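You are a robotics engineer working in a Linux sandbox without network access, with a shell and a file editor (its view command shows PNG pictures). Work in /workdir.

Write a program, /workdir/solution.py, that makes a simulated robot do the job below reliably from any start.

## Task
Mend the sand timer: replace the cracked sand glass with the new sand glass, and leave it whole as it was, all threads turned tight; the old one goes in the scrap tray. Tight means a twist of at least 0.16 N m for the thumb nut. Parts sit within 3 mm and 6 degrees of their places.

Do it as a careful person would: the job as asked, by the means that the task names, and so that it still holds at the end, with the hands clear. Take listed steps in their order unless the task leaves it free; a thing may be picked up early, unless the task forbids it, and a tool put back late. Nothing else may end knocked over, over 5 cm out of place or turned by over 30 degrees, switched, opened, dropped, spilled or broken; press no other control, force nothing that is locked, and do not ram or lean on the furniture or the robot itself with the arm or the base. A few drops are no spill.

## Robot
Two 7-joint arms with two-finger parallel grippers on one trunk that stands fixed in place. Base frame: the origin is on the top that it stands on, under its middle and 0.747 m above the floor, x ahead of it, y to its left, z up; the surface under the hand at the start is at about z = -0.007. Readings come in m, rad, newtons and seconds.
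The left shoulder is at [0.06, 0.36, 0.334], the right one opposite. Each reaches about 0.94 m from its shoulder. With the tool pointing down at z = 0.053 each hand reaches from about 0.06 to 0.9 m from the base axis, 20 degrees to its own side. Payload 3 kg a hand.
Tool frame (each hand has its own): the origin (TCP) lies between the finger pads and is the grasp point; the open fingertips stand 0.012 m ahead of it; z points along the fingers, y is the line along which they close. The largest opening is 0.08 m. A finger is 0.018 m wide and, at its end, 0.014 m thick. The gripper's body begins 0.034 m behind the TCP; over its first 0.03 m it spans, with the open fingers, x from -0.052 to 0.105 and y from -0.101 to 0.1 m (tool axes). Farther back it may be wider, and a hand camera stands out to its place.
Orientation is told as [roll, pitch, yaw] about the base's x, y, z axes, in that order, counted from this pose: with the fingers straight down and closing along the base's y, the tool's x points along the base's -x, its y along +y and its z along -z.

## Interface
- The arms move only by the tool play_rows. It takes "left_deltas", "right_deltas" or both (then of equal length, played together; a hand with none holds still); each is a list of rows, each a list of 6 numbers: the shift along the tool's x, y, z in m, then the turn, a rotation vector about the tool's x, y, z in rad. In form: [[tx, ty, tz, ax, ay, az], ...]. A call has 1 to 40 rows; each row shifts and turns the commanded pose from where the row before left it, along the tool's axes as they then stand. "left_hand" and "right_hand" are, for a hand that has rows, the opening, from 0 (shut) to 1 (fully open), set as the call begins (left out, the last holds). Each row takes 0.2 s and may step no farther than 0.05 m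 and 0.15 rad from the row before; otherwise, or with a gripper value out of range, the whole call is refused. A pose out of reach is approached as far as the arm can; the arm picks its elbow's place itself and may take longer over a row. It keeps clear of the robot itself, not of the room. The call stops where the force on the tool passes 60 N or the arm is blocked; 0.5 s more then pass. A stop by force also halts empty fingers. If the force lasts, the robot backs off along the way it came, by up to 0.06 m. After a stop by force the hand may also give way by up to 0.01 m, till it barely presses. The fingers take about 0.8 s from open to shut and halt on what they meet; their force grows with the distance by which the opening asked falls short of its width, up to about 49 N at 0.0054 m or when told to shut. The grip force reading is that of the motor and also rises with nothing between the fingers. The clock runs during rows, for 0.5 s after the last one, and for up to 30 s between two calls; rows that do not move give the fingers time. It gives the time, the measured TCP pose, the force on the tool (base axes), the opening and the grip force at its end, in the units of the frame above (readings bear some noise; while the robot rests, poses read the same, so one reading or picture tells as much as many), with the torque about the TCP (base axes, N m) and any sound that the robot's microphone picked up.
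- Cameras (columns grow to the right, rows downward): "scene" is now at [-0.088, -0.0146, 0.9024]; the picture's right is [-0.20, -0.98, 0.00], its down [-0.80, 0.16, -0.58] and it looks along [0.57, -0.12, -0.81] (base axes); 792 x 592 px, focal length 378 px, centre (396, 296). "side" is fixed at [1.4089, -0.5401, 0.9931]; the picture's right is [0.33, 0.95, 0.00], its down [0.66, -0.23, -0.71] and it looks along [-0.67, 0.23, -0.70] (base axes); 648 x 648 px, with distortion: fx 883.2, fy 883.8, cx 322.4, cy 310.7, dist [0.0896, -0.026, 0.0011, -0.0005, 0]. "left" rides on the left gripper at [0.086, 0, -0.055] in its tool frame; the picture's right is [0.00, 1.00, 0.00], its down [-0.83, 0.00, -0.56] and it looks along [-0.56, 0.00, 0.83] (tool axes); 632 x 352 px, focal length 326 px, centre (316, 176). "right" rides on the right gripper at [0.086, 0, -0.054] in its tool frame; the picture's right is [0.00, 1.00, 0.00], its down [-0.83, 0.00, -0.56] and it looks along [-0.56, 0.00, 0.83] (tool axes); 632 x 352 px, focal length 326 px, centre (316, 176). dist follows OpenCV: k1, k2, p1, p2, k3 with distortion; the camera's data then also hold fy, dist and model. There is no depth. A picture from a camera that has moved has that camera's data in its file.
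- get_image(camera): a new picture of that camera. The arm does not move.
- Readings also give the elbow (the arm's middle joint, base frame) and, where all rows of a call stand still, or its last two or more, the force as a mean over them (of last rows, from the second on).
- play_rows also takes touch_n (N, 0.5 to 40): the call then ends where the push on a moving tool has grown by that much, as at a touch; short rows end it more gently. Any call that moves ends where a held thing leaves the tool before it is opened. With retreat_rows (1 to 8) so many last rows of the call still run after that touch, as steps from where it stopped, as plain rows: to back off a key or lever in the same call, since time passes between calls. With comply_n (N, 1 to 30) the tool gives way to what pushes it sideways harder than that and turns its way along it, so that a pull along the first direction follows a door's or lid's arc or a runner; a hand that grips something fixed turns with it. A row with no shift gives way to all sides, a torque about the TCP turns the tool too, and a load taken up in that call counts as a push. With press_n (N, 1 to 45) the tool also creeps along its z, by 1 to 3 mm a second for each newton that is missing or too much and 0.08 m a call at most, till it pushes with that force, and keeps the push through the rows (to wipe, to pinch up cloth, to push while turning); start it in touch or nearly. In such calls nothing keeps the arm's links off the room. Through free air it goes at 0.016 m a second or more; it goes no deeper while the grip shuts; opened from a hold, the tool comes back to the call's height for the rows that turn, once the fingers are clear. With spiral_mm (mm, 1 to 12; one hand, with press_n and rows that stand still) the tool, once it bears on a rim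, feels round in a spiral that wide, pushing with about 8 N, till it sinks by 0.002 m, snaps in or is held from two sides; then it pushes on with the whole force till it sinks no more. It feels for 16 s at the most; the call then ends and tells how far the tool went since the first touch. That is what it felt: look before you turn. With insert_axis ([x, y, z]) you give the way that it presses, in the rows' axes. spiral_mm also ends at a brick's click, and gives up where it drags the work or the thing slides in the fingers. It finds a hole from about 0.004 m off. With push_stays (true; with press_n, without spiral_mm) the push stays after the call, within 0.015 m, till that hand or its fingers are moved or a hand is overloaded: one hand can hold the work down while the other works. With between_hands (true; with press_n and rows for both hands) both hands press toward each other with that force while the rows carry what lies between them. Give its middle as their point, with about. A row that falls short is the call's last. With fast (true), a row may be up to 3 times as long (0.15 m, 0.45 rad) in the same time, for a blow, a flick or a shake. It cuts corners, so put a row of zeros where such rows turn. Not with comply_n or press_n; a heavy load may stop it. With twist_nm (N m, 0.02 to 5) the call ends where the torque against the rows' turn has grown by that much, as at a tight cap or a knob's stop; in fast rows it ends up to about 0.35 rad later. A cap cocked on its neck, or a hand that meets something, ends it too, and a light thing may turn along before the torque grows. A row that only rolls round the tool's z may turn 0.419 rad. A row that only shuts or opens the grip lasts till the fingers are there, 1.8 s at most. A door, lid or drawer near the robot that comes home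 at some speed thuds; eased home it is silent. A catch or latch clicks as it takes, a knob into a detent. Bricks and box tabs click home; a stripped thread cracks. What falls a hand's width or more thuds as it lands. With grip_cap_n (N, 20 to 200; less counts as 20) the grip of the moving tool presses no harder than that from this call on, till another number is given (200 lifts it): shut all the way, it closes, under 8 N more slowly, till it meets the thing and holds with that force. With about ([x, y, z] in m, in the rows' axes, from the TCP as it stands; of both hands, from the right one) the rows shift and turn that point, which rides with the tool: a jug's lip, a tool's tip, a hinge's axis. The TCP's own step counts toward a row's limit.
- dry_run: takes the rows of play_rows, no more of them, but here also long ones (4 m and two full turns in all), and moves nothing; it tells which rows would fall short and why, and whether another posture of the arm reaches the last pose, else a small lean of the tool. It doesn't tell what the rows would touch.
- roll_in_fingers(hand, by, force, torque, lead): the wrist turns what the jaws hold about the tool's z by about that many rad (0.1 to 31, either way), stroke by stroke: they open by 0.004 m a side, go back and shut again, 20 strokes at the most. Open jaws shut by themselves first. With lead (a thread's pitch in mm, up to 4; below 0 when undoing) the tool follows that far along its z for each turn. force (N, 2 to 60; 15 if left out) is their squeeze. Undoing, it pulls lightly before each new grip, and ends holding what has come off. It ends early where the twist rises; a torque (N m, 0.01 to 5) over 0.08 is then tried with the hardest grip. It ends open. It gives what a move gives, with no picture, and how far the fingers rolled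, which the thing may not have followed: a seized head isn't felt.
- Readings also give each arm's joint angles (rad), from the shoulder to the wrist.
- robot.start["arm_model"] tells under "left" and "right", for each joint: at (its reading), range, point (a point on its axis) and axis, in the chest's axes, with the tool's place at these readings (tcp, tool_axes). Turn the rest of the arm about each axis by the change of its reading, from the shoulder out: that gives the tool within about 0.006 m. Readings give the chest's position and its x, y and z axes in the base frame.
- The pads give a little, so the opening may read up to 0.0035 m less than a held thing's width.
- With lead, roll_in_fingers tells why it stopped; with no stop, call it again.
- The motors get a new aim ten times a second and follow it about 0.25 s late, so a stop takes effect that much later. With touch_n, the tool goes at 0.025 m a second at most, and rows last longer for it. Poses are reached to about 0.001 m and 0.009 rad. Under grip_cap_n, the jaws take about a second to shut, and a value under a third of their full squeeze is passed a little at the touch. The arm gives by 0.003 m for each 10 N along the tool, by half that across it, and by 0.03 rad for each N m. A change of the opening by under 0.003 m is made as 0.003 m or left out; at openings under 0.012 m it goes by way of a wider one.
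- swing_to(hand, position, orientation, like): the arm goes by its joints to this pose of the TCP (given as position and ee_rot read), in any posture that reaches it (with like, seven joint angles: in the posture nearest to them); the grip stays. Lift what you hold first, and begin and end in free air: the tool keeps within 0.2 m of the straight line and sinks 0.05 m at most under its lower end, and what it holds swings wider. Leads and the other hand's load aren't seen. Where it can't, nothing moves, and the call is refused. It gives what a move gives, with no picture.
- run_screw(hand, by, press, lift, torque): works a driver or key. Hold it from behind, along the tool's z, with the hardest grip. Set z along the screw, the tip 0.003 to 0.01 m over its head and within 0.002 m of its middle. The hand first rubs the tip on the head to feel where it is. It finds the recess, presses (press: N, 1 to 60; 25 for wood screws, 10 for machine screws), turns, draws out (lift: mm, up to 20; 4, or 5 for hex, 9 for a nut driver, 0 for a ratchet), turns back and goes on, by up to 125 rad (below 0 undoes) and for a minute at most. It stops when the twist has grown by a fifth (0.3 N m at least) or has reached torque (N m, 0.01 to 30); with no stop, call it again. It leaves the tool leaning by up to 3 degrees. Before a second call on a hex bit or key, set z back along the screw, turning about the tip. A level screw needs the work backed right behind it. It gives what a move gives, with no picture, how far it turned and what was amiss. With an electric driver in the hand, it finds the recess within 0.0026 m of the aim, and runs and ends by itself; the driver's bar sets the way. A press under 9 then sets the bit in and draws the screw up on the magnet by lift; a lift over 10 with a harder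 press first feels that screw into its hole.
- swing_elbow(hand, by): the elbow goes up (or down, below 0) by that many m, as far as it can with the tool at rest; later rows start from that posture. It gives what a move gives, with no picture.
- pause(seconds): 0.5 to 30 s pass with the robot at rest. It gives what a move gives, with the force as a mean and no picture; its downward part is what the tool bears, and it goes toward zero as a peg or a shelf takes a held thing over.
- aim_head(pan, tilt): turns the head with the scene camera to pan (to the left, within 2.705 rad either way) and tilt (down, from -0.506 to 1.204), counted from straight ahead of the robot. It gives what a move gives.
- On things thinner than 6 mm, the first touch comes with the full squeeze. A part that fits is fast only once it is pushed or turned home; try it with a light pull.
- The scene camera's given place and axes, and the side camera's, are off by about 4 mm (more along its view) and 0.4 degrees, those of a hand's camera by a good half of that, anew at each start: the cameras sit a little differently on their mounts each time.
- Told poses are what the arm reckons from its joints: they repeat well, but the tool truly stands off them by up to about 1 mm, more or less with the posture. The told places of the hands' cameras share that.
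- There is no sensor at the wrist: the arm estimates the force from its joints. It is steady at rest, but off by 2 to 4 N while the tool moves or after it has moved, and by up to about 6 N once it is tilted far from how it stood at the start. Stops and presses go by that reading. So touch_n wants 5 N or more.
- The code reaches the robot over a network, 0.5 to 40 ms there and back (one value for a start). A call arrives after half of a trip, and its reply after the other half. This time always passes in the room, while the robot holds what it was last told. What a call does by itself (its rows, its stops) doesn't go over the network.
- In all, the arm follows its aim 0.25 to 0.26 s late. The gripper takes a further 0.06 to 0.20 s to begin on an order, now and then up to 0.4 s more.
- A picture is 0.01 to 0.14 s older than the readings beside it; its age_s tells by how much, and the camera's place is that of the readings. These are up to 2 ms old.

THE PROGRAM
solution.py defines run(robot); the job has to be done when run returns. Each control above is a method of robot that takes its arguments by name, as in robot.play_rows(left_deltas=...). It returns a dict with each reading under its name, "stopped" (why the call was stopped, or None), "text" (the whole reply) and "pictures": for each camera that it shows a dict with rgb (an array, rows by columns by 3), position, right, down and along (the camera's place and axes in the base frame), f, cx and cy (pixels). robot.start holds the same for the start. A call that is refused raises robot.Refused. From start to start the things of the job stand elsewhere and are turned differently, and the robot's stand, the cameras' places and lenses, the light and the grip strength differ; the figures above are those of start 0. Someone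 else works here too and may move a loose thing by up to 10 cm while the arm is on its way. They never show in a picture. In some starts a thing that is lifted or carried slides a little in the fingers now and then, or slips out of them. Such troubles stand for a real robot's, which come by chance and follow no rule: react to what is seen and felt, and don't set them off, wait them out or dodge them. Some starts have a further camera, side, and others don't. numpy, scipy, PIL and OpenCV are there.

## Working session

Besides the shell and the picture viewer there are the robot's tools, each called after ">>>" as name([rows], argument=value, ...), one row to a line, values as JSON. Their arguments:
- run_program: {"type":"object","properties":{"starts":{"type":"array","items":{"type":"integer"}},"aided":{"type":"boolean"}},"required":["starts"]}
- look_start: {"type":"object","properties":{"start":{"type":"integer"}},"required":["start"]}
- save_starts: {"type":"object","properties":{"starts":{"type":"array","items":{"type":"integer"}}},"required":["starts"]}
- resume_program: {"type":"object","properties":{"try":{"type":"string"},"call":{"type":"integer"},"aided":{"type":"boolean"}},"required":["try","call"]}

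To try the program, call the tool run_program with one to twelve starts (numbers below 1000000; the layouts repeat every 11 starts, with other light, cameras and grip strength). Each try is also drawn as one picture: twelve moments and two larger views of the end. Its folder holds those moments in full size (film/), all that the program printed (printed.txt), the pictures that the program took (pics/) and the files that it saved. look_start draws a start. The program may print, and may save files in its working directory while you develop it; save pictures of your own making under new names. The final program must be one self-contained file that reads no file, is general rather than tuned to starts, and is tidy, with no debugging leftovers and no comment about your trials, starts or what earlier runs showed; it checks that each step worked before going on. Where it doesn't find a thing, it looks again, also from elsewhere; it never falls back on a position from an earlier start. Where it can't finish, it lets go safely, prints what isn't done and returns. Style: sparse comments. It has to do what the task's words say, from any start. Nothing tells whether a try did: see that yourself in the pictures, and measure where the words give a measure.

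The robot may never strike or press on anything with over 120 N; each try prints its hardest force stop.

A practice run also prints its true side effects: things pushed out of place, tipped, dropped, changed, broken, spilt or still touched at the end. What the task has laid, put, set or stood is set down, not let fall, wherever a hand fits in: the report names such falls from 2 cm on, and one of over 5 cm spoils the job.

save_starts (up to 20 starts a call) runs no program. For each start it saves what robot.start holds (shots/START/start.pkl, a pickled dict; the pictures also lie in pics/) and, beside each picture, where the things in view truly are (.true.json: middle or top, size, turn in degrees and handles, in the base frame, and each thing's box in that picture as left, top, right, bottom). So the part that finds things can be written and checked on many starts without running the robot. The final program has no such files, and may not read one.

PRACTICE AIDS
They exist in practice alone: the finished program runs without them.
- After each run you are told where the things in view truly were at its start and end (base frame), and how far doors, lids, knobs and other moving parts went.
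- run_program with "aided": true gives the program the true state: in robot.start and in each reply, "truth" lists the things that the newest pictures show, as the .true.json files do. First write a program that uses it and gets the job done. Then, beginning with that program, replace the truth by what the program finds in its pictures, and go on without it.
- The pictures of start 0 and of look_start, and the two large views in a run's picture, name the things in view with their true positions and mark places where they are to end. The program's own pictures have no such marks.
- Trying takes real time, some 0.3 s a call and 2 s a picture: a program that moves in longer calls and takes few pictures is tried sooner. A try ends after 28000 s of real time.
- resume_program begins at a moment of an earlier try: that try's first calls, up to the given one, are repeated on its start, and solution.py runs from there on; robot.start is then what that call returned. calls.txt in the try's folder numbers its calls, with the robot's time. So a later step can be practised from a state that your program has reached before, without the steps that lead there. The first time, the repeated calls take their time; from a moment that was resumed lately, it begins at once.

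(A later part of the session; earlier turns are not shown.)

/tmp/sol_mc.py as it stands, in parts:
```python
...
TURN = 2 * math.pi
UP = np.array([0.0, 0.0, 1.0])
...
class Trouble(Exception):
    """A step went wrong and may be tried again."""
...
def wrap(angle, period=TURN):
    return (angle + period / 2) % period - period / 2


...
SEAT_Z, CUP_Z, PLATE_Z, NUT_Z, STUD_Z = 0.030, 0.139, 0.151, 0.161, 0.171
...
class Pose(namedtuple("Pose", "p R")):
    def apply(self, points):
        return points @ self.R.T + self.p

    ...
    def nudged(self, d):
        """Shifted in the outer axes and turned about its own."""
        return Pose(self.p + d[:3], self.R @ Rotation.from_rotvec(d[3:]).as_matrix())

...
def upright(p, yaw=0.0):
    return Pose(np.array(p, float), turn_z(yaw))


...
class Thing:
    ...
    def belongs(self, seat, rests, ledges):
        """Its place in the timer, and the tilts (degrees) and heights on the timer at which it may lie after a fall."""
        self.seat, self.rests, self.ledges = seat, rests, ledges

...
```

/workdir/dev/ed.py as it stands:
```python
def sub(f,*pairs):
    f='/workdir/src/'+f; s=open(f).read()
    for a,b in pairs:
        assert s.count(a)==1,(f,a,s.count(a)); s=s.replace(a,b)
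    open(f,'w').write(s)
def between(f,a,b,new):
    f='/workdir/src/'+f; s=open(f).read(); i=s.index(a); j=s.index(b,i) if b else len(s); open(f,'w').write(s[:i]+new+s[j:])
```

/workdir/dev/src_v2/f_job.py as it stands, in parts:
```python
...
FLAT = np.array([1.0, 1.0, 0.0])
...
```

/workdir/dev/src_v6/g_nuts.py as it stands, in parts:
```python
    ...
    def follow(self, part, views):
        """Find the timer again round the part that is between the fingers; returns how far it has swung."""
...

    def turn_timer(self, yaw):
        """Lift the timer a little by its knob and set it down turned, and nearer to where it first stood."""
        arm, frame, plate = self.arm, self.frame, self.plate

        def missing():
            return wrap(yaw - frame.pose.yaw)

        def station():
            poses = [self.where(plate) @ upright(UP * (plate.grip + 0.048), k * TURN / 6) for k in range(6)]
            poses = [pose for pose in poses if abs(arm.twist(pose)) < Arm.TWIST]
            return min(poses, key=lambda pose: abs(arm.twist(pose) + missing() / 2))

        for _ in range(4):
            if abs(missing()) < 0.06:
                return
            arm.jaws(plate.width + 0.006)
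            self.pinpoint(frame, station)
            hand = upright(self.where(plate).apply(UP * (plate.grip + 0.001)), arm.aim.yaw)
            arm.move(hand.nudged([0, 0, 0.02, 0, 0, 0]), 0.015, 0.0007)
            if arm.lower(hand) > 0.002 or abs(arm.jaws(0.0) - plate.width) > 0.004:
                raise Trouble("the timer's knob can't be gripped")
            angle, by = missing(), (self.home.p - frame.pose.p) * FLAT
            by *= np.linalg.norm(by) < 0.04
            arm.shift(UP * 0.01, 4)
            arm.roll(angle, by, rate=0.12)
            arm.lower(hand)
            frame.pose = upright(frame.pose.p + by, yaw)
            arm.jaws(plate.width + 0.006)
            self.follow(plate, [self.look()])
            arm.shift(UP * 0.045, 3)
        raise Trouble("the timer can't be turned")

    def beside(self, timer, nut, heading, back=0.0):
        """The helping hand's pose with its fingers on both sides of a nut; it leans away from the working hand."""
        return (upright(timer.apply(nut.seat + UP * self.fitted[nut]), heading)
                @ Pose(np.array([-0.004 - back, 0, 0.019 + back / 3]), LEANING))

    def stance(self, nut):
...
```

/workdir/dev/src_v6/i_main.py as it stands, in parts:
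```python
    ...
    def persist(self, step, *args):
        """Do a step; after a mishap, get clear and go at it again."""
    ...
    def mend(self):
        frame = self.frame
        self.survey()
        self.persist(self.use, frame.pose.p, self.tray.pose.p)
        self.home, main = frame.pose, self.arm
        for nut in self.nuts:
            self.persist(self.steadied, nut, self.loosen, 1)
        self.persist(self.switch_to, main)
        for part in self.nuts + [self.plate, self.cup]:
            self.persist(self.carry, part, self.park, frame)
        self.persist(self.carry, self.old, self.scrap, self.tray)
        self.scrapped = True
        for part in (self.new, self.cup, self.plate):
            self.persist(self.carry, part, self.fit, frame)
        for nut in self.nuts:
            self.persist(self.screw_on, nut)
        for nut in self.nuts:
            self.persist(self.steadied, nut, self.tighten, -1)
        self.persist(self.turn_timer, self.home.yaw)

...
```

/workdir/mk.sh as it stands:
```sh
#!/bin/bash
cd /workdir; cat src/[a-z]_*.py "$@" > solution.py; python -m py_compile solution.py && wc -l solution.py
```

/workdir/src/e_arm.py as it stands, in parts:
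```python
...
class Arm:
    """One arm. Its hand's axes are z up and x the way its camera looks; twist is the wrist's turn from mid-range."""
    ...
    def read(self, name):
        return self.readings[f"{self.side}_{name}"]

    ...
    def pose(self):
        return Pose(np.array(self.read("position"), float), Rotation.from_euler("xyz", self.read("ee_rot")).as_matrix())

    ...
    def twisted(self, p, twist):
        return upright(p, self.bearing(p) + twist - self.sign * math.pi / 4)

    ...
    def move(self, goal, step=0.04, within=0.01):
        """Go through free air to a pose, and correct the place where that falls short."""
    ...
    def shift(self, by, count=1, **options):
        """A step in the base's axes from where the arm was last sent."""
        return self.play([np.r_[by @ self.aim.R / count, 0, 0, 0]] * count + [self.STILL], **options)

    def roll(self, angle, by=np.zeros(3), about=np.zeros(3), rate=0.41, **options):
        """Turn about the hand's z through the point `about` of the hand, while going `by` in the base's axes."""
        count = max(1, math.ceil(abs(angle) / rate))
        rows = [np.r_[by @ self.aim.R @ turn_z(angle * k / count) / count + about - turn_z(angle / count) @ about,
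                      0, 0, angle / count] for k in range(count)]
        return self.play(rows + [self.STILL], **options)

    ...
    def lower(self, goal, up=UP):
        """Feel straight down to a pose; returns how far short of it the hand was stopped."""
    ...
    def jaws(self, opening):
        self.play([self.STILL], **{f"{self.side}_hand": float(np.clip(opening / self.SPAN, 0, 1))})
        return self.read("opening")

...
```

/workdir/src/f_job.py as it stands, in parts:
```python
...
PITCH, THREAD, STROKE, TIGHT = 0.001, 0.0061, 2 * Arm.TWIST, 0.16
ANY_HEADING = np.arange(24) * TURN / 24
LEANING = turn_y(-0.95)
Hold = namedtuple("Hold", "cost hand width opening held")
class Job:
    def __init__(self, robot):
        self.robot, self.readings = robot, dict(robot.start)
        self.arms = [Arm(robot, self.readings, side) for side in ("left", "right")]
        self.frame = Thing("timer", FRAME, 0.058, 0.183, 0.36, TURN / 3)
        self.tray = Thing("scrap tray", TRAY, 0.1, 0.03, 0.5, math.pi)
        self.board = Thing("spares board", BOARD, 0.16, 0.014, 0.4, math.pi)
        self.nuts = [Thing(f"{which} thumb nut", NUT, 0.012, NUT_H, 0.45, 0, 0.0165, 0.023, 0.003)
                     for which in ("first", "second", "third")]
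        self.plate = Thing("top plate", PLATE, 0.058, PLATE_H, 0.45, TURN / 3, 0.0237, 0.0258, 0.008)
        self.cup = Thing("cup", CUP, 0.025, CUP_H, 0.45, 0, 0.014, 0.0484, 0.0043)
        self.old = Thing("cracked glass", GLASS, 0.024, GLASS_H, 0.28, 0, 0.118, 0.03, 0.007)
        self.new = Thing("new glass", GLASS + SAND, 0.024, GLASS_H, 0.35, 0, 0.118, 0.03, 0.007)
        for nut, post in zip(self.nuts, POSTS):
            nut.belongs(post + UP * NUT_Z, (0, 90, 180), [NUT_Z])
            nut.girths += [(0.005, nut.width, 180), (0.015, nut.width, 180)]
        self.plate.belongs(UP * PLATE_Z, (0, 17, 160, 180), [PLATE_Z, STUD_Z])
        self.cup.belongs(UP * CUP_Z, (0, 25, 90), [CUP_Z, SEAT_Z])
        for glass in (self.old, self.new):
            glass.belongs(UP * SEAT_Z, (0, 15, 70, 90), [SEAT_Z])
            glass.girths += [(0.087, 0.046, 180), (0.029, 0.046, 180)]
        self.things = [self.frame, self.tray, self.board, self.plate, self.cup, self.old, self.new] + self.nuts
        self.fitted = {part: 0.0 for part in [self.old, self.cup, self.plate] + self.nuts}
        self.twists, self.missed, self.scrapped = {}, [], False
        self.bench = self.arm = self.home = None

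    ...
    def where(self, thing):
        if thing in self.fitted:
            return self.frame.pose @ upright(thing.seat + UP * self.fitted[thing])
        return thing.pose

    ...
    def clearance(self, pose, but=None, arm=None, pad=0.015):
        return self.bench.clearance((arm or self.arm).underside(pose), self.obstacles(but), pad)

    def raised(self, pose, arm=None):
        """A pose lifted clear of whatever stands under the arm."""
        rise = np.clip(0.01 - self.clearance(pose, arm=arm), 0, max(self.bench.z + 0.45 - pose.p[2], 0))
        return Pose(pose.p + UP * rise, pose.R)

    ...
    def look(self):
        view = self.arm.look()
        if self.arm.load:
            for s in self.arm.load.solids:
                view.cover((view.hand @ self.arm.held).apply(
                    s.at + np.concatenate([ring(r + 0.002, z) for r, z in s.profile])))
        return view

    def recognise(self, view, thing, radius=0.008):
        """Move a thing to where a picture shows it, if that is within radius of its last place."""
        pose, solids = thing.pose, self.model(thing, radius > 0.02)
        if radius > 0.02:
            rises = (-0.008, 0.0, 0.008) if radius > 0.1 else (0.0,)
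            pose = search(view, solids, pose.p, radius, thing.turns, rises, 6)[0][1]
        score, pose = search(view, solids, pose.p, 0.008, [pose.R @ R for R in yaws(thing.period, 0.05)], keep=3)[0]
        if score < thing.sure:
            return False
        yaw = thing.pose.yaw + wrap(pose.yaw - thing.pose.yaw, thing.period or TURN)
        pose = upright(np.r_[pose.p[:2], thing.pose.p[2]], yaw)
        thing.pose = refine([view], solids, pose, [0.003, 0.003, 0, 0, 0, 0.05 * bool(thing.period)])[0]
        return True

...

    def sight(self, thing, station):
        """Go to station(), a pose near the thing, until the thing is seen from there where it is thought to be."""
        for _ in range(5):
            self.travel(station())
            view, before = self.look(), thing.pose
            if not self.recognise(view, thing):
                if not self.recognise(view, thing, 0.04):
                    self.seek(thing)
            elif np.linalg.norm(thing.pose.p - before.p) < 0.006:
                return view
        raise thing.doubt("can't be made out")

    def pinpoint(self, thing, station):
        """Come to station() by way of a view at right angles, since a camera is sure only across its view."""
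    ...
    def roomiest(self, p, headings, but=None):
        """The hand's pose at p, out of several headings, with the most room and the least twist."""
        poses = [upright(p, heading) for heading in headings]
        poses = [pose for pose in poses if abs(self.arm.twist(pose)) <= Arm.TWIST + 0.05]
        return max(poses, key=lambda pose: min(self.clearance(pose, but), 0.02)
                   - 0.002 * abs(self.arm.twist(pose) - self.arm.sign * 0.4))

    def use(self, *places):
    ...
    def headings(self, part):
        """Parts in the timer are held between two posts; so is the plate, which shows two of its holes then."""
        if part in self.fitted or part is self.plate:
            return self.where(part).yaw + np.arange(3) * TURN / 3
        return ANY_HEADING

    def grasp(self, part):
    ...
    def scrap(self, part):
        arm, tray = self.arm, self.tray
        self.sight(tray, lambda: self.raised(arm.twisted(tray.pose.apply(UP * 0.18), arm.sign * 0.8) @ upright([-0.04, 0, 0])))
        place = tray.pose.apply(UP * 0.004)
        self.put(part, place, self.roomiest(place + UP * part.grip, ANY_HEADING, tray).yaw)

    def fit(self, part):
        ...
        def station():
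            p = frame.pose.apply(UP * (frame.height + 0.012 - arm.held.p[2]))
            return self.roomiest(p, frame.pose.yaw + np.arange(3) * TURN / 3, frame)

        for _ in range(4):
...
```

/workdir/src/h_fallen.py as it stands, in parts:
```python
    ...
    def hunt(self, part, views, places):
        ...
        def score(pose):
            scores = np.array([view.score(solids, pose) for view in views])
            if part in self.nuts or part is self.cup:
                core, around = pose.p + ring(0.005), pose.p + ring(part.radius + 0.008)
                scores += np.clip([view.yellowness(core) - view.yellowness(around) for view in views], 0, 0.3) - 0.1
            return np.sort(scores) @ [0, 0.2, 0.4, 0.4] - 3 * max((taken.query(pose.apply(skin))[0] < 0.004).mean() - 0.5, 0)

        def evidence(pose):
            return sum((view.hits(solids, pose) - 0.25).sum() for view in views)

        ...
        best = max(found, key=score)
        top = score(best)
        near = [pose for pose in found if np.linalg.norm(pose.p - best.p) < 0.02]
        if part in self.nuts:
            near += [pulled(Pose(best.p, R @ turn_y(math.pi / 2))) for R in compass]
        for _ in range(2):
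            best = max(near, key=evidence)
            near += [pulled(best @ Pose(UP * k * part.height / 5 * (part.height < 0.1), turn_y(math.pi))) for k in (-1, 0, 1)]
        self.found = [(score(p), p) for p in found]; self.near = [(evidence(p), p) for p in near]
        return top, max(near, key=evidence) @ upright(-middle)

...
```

```bash
cd /workdir; sed -n 2148,2230p runs/044_start32/log.txt | grep -v "^ *~" | sed -e 's/^ *//; s/ q \[[^]]*\]//; s/ H \[[^]]*\]//; s/thumb\[[^ ]* //g' | cut -c1-190; cat v/pic.py
```

```text
> steadied first thumb nut g -1
> turn_timer -2.052
. 1008 t1451 r 1 [0.0,0.0,0.0] 0.00 _hand=0.3975 > p [492.3,25.4,215.2] [0.3,0.1,-138.2] F [-0.8,-2.1,-0.8] Tz-0.12 o32.3 g0
. 1009 t1452 r 2 [0.0,0.0,-0.7] 0.00 > p [492.3,25.4,215.2] [0.3,0.1,-138.2] F [-0.9,-2.0,-0.8] Tz-0.11 o32.3 g0
. 1010 t1457 r 24 [-11.4,-25.1,-0.2] 3.20 > p [509.3,67.2,215.5] [0.0,-0.1,38.2] F [-1.4,-1.3,-0.3] Tz0.20 o32.3 g0
. 1011 t1458 r 2 [-0.0,0.0,-0.6] 0.00 > p [509.3,67.4,216.5] [0.0,-0.1,38.3] F [-1.1,-1.5,-0.6] Tz0.16 o32.3 g0
. 1012 get_image right timer[509,67,79]y38 new s[509,67,82]y-20 cork [509,68,139]y-28 top p[509,67,157]y38 crack[519,-155,56]y80
= recognise view1012 timer -> True s0.71 [509.3,66.7,-6.1]y8.1
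. 1013 t1461 r 12 [0.2,-0.1,0.0] -1.57 > p [509.4,67.5,216.5] [-0.1,0.1,128.4] F [0.1,-1.1,0.8] Tz0.13 o32.3 g0
. 1014 t1462 r 2 [0.2,0.2,0.0] 0.00 > p [509.6,66.5,216.4] [-0.1,0.1,128.3] F [-0.1,-0.8,0.8] Tz0.21 o32.3 g0
. 1015 get_image right timer[509,67,79]y38 new s[509,67,82]y-20 cork [509,68,139]y-28 top p[509,67,157]y38 crack[519,-155,56]y80
= pinpoint timer station -> (view1012 view1015) [509.5,66.9,-6.1]y8.1 ERR[0.5,-0.1,0.2]y0.1 t0
. 1016 t1464 r 3 [-0.1,-0.3,27.0] -0.00 > p [509.7,66.5,189.0] [-0.1,0.1,128.3] F [-1.1,-1.4,1.1] Tz0.24 o32.3 g0
. 1017 t1464 r 2 [-0.3,-0.1,-0.4] 0.00 > p [509.3,67.7,190.0] [-0.1,0.1,128.3] F [-0.7,-2.0,0.7] Tz0.24 o32.3 g0
. 1018 t1465 r 2 [0.5,0.2,0.3] 0.00 > p [509.3,67.2,189.1] [-0.1,0.1,128.3] F [-0.8,-1.8,0.4] Tz0.29 o32.3 g0
. 1019 t1468 r 11 [-0.0,-0.0,19.5] 0.00 uch_n=5 > p [509.6,67.1,170.7] [-0.1,0.1,128.3] F [-0.3,-1.4,-0.7] Tz0.28 o32.3 g0
= lower [509.5,66.9,169.6]y128.1 -> 0.0011 
. 1020 t1469 r 1 [0.0,0.0,0.0] 0.00 _hand=0 > p [509.6,67.1,170.6] [-0.1,0.1,128.3] F [-0.3,-1.6,-0.6] Tz0.29 o24.5 g42
. 1021 t1471 r 5 [0.0,0.0,-10.0] 0.00 > p [510.1,67.2,182.8] [-0.1,0.1,128.3] F [-1.5,-0.2,0.9] Tz0.14 o0.0 g29 stopped in row 5 (right hand): the held thing left the tool; the commanded pos
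. 1022 t1476 r 20 [5.5,3.5,-0.0] 2.19 > p [503.5,62.6,182.6] [0.2,-0.2,2.7] F [0.3,-1.2,-0.1] Tz0.06 o0.0 g29
. 1023 t1477 r 8 [0.0,0.0,13.0] 0.00 uch_n=5 > p [503.6,62.8,182.5] [0.2,-0.2,2.8] F [-0.2,-1.2,0.2] Tz0.12 o0.0 g29 stopped in row 3 (right hand): the force on the tool changed by as much a
= lower [509.5,66.9,169.6]y128.1 -> 0.0129 
. 1024 t1478 r 1 [0.0,0.0,0.0] 0.00 _hand=0.3975 > p [503.6,62.7,182.4] [0.2,-0.2,2.8] F [-0.3,-1.0,-0.3] Tz0.11 o32.0 g0
. 1025 get_image right timer[512,63,79]y43 new s[513,63,82]y-16 cork [513,64,139]y-24 top p[513,64,157]y43 crack[519,-155,56]y80
Mishap: the timer is lost from sight
. 1026 t1481 r 1 [0.0,-0.1,0.1] 0.00 > p [503.6,62.8,182.5] [0.2,-0.2,2.8] F [-0.4,-1.1,-0.3] Tz0.11 o32.0 g0
. 1027 t1482 r 7 [0.0,-0.0,-45.0] 0.00 > p [503.7,62.5,227.5] [0.1,-0.2,2.8] F [-1.3,-1.5,0.0] Tz-0.09 o32.0 g0
> steadied first thumb nut g -1
> turn_timer -2.065
. 1028 t1484 r 1 [0.0,0.0,0.0] 0.00 _hand=0.3625 > p [503.8,62.5,227.5] [0.1,-0.2,2.8] F [-1.2,-1.6,0.0] Tz-0.10 o28.9 g0
. 1029 swing_to right [0.74,0.30,0.02,1.95,-0.01,0.89,0.72]
. 1030 t1487 r 5 [30.0,-33.5,3.7] -0.52 > p [481.9,22.2,223.6] [0.1,-0.1,32.4] F [-0.4,-1.3,0.8] Tz0.17 o28.9 g0
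. 1031 t1488 r 2 [0.0,0.0,7.0] -0.00 > p [482.0,22.3,216.4] [0.1,-0.1,32.3] F [-0.6,-1.7,1.0] Tz0.28 o28.9 g0
. 1032 get_image right timer[512,63,79]y43 new s[513,63,82]y-16 cork [513,64,139]y-24 top p[513,64,157]y43 crack[519,-155,56]y80
= recognise view1032 timer -> True s0.70 [512.4,63.5,-6.1]y-107.1
. 1033 t1490 r 5 [-13.4,-10.6,0.0] 0.02 > p [499.0,20.3,216.6] [0.1,0.0,31.1] F [-0.8,-1.1,0.5] Tz0.00 o28.9 g0
. 1034 get_image right timer[512,63,79]y43 new s[513,63,82]y-16 cork [513,64,139]y-24 top p[513,64,157]y43 crack[519,-155,56]y80
= recognise view1034 timer -> True s0.71 [512.2,63.1,-6.1]y-106.9
. 1035 t1493 r 12 [0.3,-0.1,0.0] -1.57 > p [499.0,20.3,216.3] [0.1,0.1,121.3] F [-0.1,-0.5,-0.3] Tz0.15 o28.9 g0
. 1036 get_image right timer[512,63,79]y43 new s[513,63,82]y-16 cork [513,64,139]y-24 top p[513,64,157]y43 crack[519,-155,56]y80
= pinpoint timer <lambda> -> (view1034 view1036) [512.2,63.3,-6.1]y-106.9 ERR[0.2,0.3,0.2]y0.1 t0
= nut_rise first thumb nut (view1034 view1036) -> -7.474e-06 
. 1037 t1494 r 3 [-0.1,-0.1,25.0] -0.00 > p [499.3,20.5,191.8] [0.1,0.2,121.2] F [-0.7,-0.7,0.1] Tz0.26 o28.9 g0
. 1038 t1497 r 12 [0.0,0.0,20.2] 0.00 uch_n=5 > p [499.2,20.7,172.4] [0.1,0.1,121.2] F [-1.7,-1.0,-0.3] Tz0.34 o28.9 g0
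= lower [499.1,20.2,171.6]y121.2 -> 0.0008105 
. 1039 t1498 l 1 [0.0,0.0,0.0] 0.00 _hand=0.5 > p [515.9,608.9,420.1] [-0.2,0.0,28.5] F [1.2,-0.4,0.6] Tz-0.09 o39.4 g0
. 1040 t1502 l 17 [-216.3,-361.1,232.0] 1.58 > p [662.0,152.9,335.4] [-0.1,-54.5,-77.2] F [1.4,1.3,1.1] Tz-0.09 o39.4 g0
. 1041 t1503 l 2 [4.3,1.5,2.4] 0.00 > p [663.9,154.6,329.9] [-0.1,-54.5,-77.1] F [1.5,-0.2,1.7] Tz-0.10 o39.4 g0
. 1042 t1506 l 9 [148.4,-190.8,-39.7] -0.00 > p [451.3,227.6,231.6] [0.1,-54.6,-77.1] F [2.8,-0.5,1.6] Tz-0.21 o39.4 g0
. 1043 t1507 l 2 [11.7,-0.1,8.9] -0.00 > p [452.0,226.2,216.7] [0.1,-54.6,-77.2] F [1.0,-0.1,2.3] Tz-0.01 o39.4 g0
. 1044 t1508 l 7 [-32.7,-0.3,105.6] -0.00 > p [475.0,124.3,182.2] [0.1,-54.6,-77.2] F [0.6,0.6,2.0] Tz-0.13 o39.4 g0
. 1045 t1510 l 7 [-7.8,0.0,25.2] 0.00 > p [480.8,100.1,173.9] [0.1,-54.6,-77.1] F [1.2,1.1,2.4] Tz-0.10 o39.4 g0
import json,glob
def pic(run,n):
    P=[p for p in json.load(open(f'/workdir/runs/{run}/pics.json')) if p['name']=='get_image']
    F=sorted((f for f in glob.glob(f'/workdir/runs/{run}/pics/*.png') if not f.split('/')[-1].startswith('000_')),key=lambda f:int(f.split('/')[-1].split('_')[0]))
    assert len(P)==len(F),(len(P),len(F))
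    i=min(range(len(P)),key=lambda i:abs(P[i]['n']-n)); return F[i],P[i]
if __name__=='__main__':
    import sys; from mont import mont
    ns=list(map(int,sys.argv[3:])); mont([pic(sys.argv[1],n)[0] for n in ns],int(sys.argv[2]),'/tmp/m.png',1,[str(pic(sys.argv[1],n)[1]['n']) for n in ns])
```

```bash
cd /workdir; for s in 22 23 24 25 26 27 28 29 30 31 32; do echo -n "$s: "; grep -h "recognise.*scrap tray\|spot_from_afar.*scrap" runs/044_start$s/log.txt | sed 's/.*-> //' | tr '\n' ' '; echo; done; cd v; python pic.py 044_start28 2 1 587 589
```

```text
22: [711.6,-386.4,-0.3]y142.3  True s0.70 [720.3,-393.4,-7.2]y140.8 True s0.88 [724.7,-396.9,-7.2]y140.9 
23: [656.8,-390.9,-0.6]y137.1  True s0.71 [665.0,-395.6,-2.8]y137.3 True s0.87 [668.7,-399.2,-2.8]y137.4 
24: [387.5,-263.8,-1.4]y53.7  True s0.85 [389.7,-261.6,-4.6]y54.1 
25: [506.7,-218.2,-4.6]y103.0  True s0.92 [496.7,-222.1,-4.2]y102.9 True s0.92 [496.3,-221.8,-4.2]y102.9 
26: [419.3,-289.0,1.2]y111.8  True s0.91 [413.7,-284.0,-2.3]y112.0 True s0.92 [413.6,-284.0,-2.3]y112.0 
27: [755.4,-343.5,-1.6]y108.3  True s0.92 [753.1,-346.6,-4.9]y108.4 
28: [483.3,-262.5,1.1]y67.2  True s0.56 [477.2,-266.7,-8.4]y67.5 True s0.56 [481.2,-268.8,-8.4]y67.5 
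29: [484.9,-213.9,-4.8]y104.0  True s0.88 [489.8,-222.4,-4.6]y104.0 True s0.91 [489.8,-222.4,-4.6]y104.1 
30: [662.4,-447.7,-0.5]y125.1  True s0.85 [658.2,-446.1,-10.1]y125.8 
31: [522.2,-236.8,-0.9]y62.9  True s0.82 [514.5,-247.0,-9.7]y62.8 True s0.87 [513.8,-247.5,-9.7]y62.6 
32: [520.6,-151.8,-5.5]y130.7  True s0.90 [513.7,-151.6,-6.1]y129.8 True s0.91 [513.6,-151.3,-6.1]y129.8 
```

View /tmp/m.png

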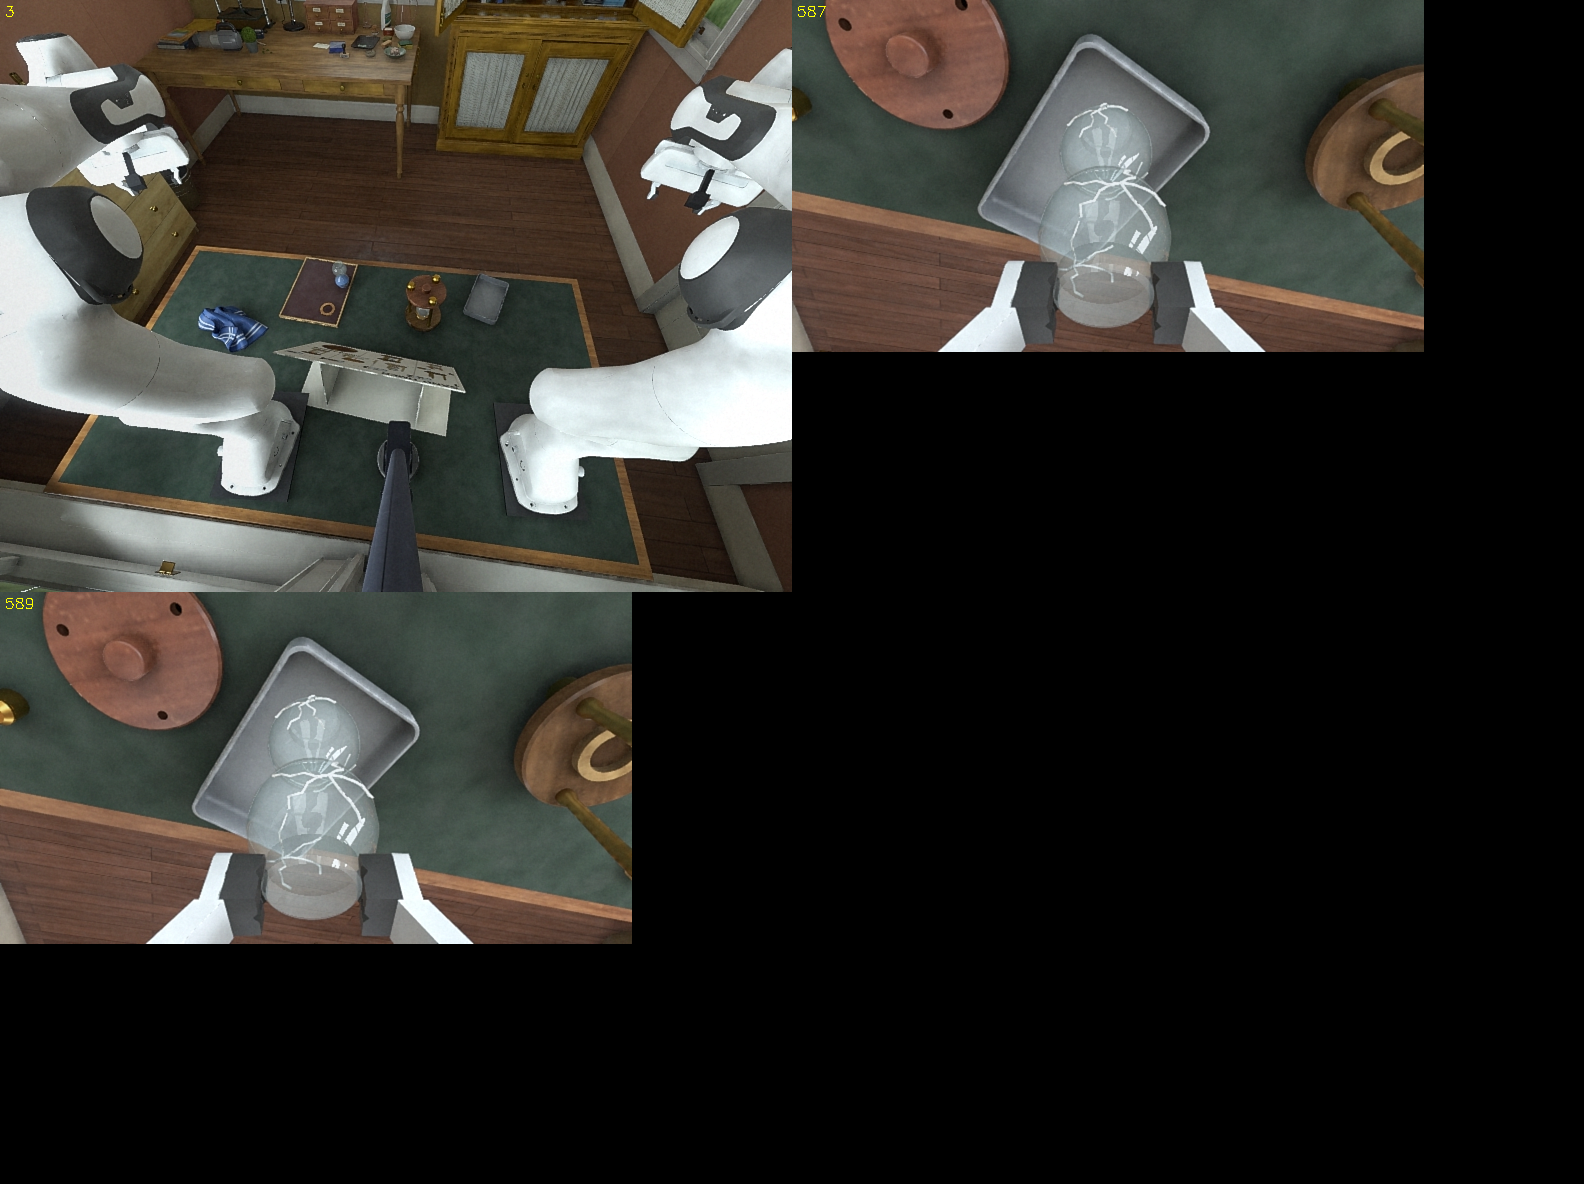

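```bash
cd /workdir; cat > /tmp/e1.py <<'EOF'
exec(open('/workdir/dev/ed.py').read())
sub('f_job.py',
('''    def sight(self, thing, station):''','''    def sight(self, thing, station, radius=0.008):'''),
('''            if not self.recognise(view, thing):
''','''            if not self.recognise(view, thing, radius):
'''),
('''def recognise(self, view, thing, radius=0.008):''','''def recognise(self, view, thing, radius):'''),
('''        self.sight(tray, lambda: self.raised(arm.twisted(tray.pose.apply(UP * 0.18), arm.sign * 0.8) @ upright([-0.04, 0, 0])))
''','''        self.sight(tray, lambda: self.raised(arm.twisted(tray.pose.p, arm.sign * 0.8) @ upright([-0.04, 0, 0.18])), 0.1)
'''),
('''        self.cup.belongs(UP * CUP_Z, (0, 25, 90), [CUP_Z, SEAT_Z])
''','''        self.cup.belongs(UP * CUP_Z, (0, 25, 90), [CUP_Z, SEAT_Z])
        self.cup.girths += [(0.003, self.cup.width, 180)]
'''),
('''FRAME, 0.058, 0.183, 0.36, TURN / 3)''','''FRAME, 0.058, 0.183, 0.36, TURN / 3, PLATE_Z + 0.0247, 0.0258, 0.003)'''),
('''        poses = [upright(p, heading) for heading in headings]
        poses = [pose for pose in poses if abs(self.arm.twist(pose)) <= Arm.TWIST + 0.05]
        return max(poses, key=lambda pose: min(self.clearance(pose, but), 0.02)
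                   - 0.002 * abs(self.arm.twist(pose) - self.arm.sign * 0.4))
''','''        def merit(pose):
            twist = self.arm.twist(pose)
            return (min(self.clearance(pose, but), 0.02) - 0.002 * abs(twist - self.arm.sign * 0.4)
                    - (abs(twist) > Arm.TWIST + 0.05))

        return max((upright(p, heading) for heading in headings), key=merit)
'''),
('''        """Parts in the timer are held between two posts; so is the plate, which shows two of its holes then."""
        if part in self.fitted or part is self.plate:
            return self.where(part).yaw + np.arange(3) * TURN / 3
        return ANY_HEADING
''','''        """Parts in the timer are held between two posts; so is the plate, from a side that lets it go back as it was."""
        if part not in self.fitted and part is not self.plate:
            return ANY_HEADING
        return self.where(part).yaw + SIDES[np.abs(wrap(self.arm.twist(self.frame.pose) + SIDES)) < Arm.TWIST]
'''),
('''            return self.roomiest(p, frame.pose.yaw + np.arange(3) * TURN / 3, frame)
''','''            return self.roomiest(p, frame.pose.yaw - np.array([arm.held.yaw] if part is self.plate else SIDES), frame)
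'''),
('''ANY_HEADING = np.arange(24) * TURN / 24
''','''ANY_HEADING, SIDES = np.arange(24) * TURN / 24, np.arange(3) * TURN / 3
'''))
between('g_nuts.py','    def turn_timer(self, yaw):','    def beside(self','''    def turn_timer(self, yaw):
        """Lift the timer a little by its knob and set it down turned, and nearer to where it first stood."""
        arm, frame = self.arm, self.frame

        def missing():
            return wrap(yaw - frame.pose.yaw)

        def station():
            poses = [frame.pose @ upright(UP * (frame.grip + 0.047), k * TURN / 6) for k in range(6)]
            poses = [pose for pose in poses if abs(arm.twist(pose)) < Arm.TWIST]
            return min(poses, key=lambda pose: abs(arm.twist(pose) + missing() / 2))

        for _ in range(4):
            if abs(missing()) < 0.06:
                return
            arm.jaws(frame.opening)
            self.pinpoint(frame, station)
            hand = upright(frame.pose.apply(UP * frame.grip), arm.aim.yaw)
            arm.move(hand.nudged([0, 0, 0.02, 0, 0, 0]), 0.015, 0.0007)
            if arm.lower(hand) > 0.002 or not self.grasp(frame):
                raise Trouble("the timer's knob can't be gripped")
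            angle, by = missing(), (self.home.p - frame.pose.p) * FLAT
            try:
                arm.shift(UP * 0.01, 4)
                arm.roll(angle, by * (np.linalg.norm(by) < 0.04), rate=0.12)
                arm.lower(hand)
            except Dropped:
                raise Trouble("the timer slipped out of the fingers") from None
            finally:
                pose, arm.load = arm.pose @ arm.held, None
                frame.pose = upright(np.r_[pose.p[:2], frame.pose.p[2]], pose.yaw)
            arm.jaws(frame.opening)
            self.follow(self.plate, [self.look()])
            arm.shift(UP * 0.045, 3)
        raise Trouble("the timer can't be turned")

''')
sub('h_fallen.py',("        self.found = [(score(p), p) for p in found]; self.near = [(evidence(p), p) for p in near]\n",""))
sub('i_main.py',('''        for nut in self.nuts:
            self.persist(self.steadied, nut, self.tighten, -1)''','''        for nut in reversed(self.nuts):
            self.persist(self.steadied, nut, self.tighten, -1)'''))
EOF
python /tmp/e1.py; ./mk.sh; grep -n "found\b\|\.near" dev/t_hunt.py | head
```

```text
1720 solution.py
28:    far=max([x for x,p in job.found if np.linalg.norm(p.p-m)>0.025]+[0])
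29:    alt=max([x for x,p in job.near if p.R[:,2]@pose.R[:,2]<0.7]+[-99]); ev=max(x for x,p in job.near)
```

```bash
cd /workdir; export OMP_NUM_THREADS=1 OPENBLAS_NUM_THREADS=1; nohup python dev/t_mc.py > /tmp/mc.txt 2>&1 &
cd /workdir; ./mk.sh; cp solution.py dev/solution_v7.py
```

```text
1720 solution.py
```

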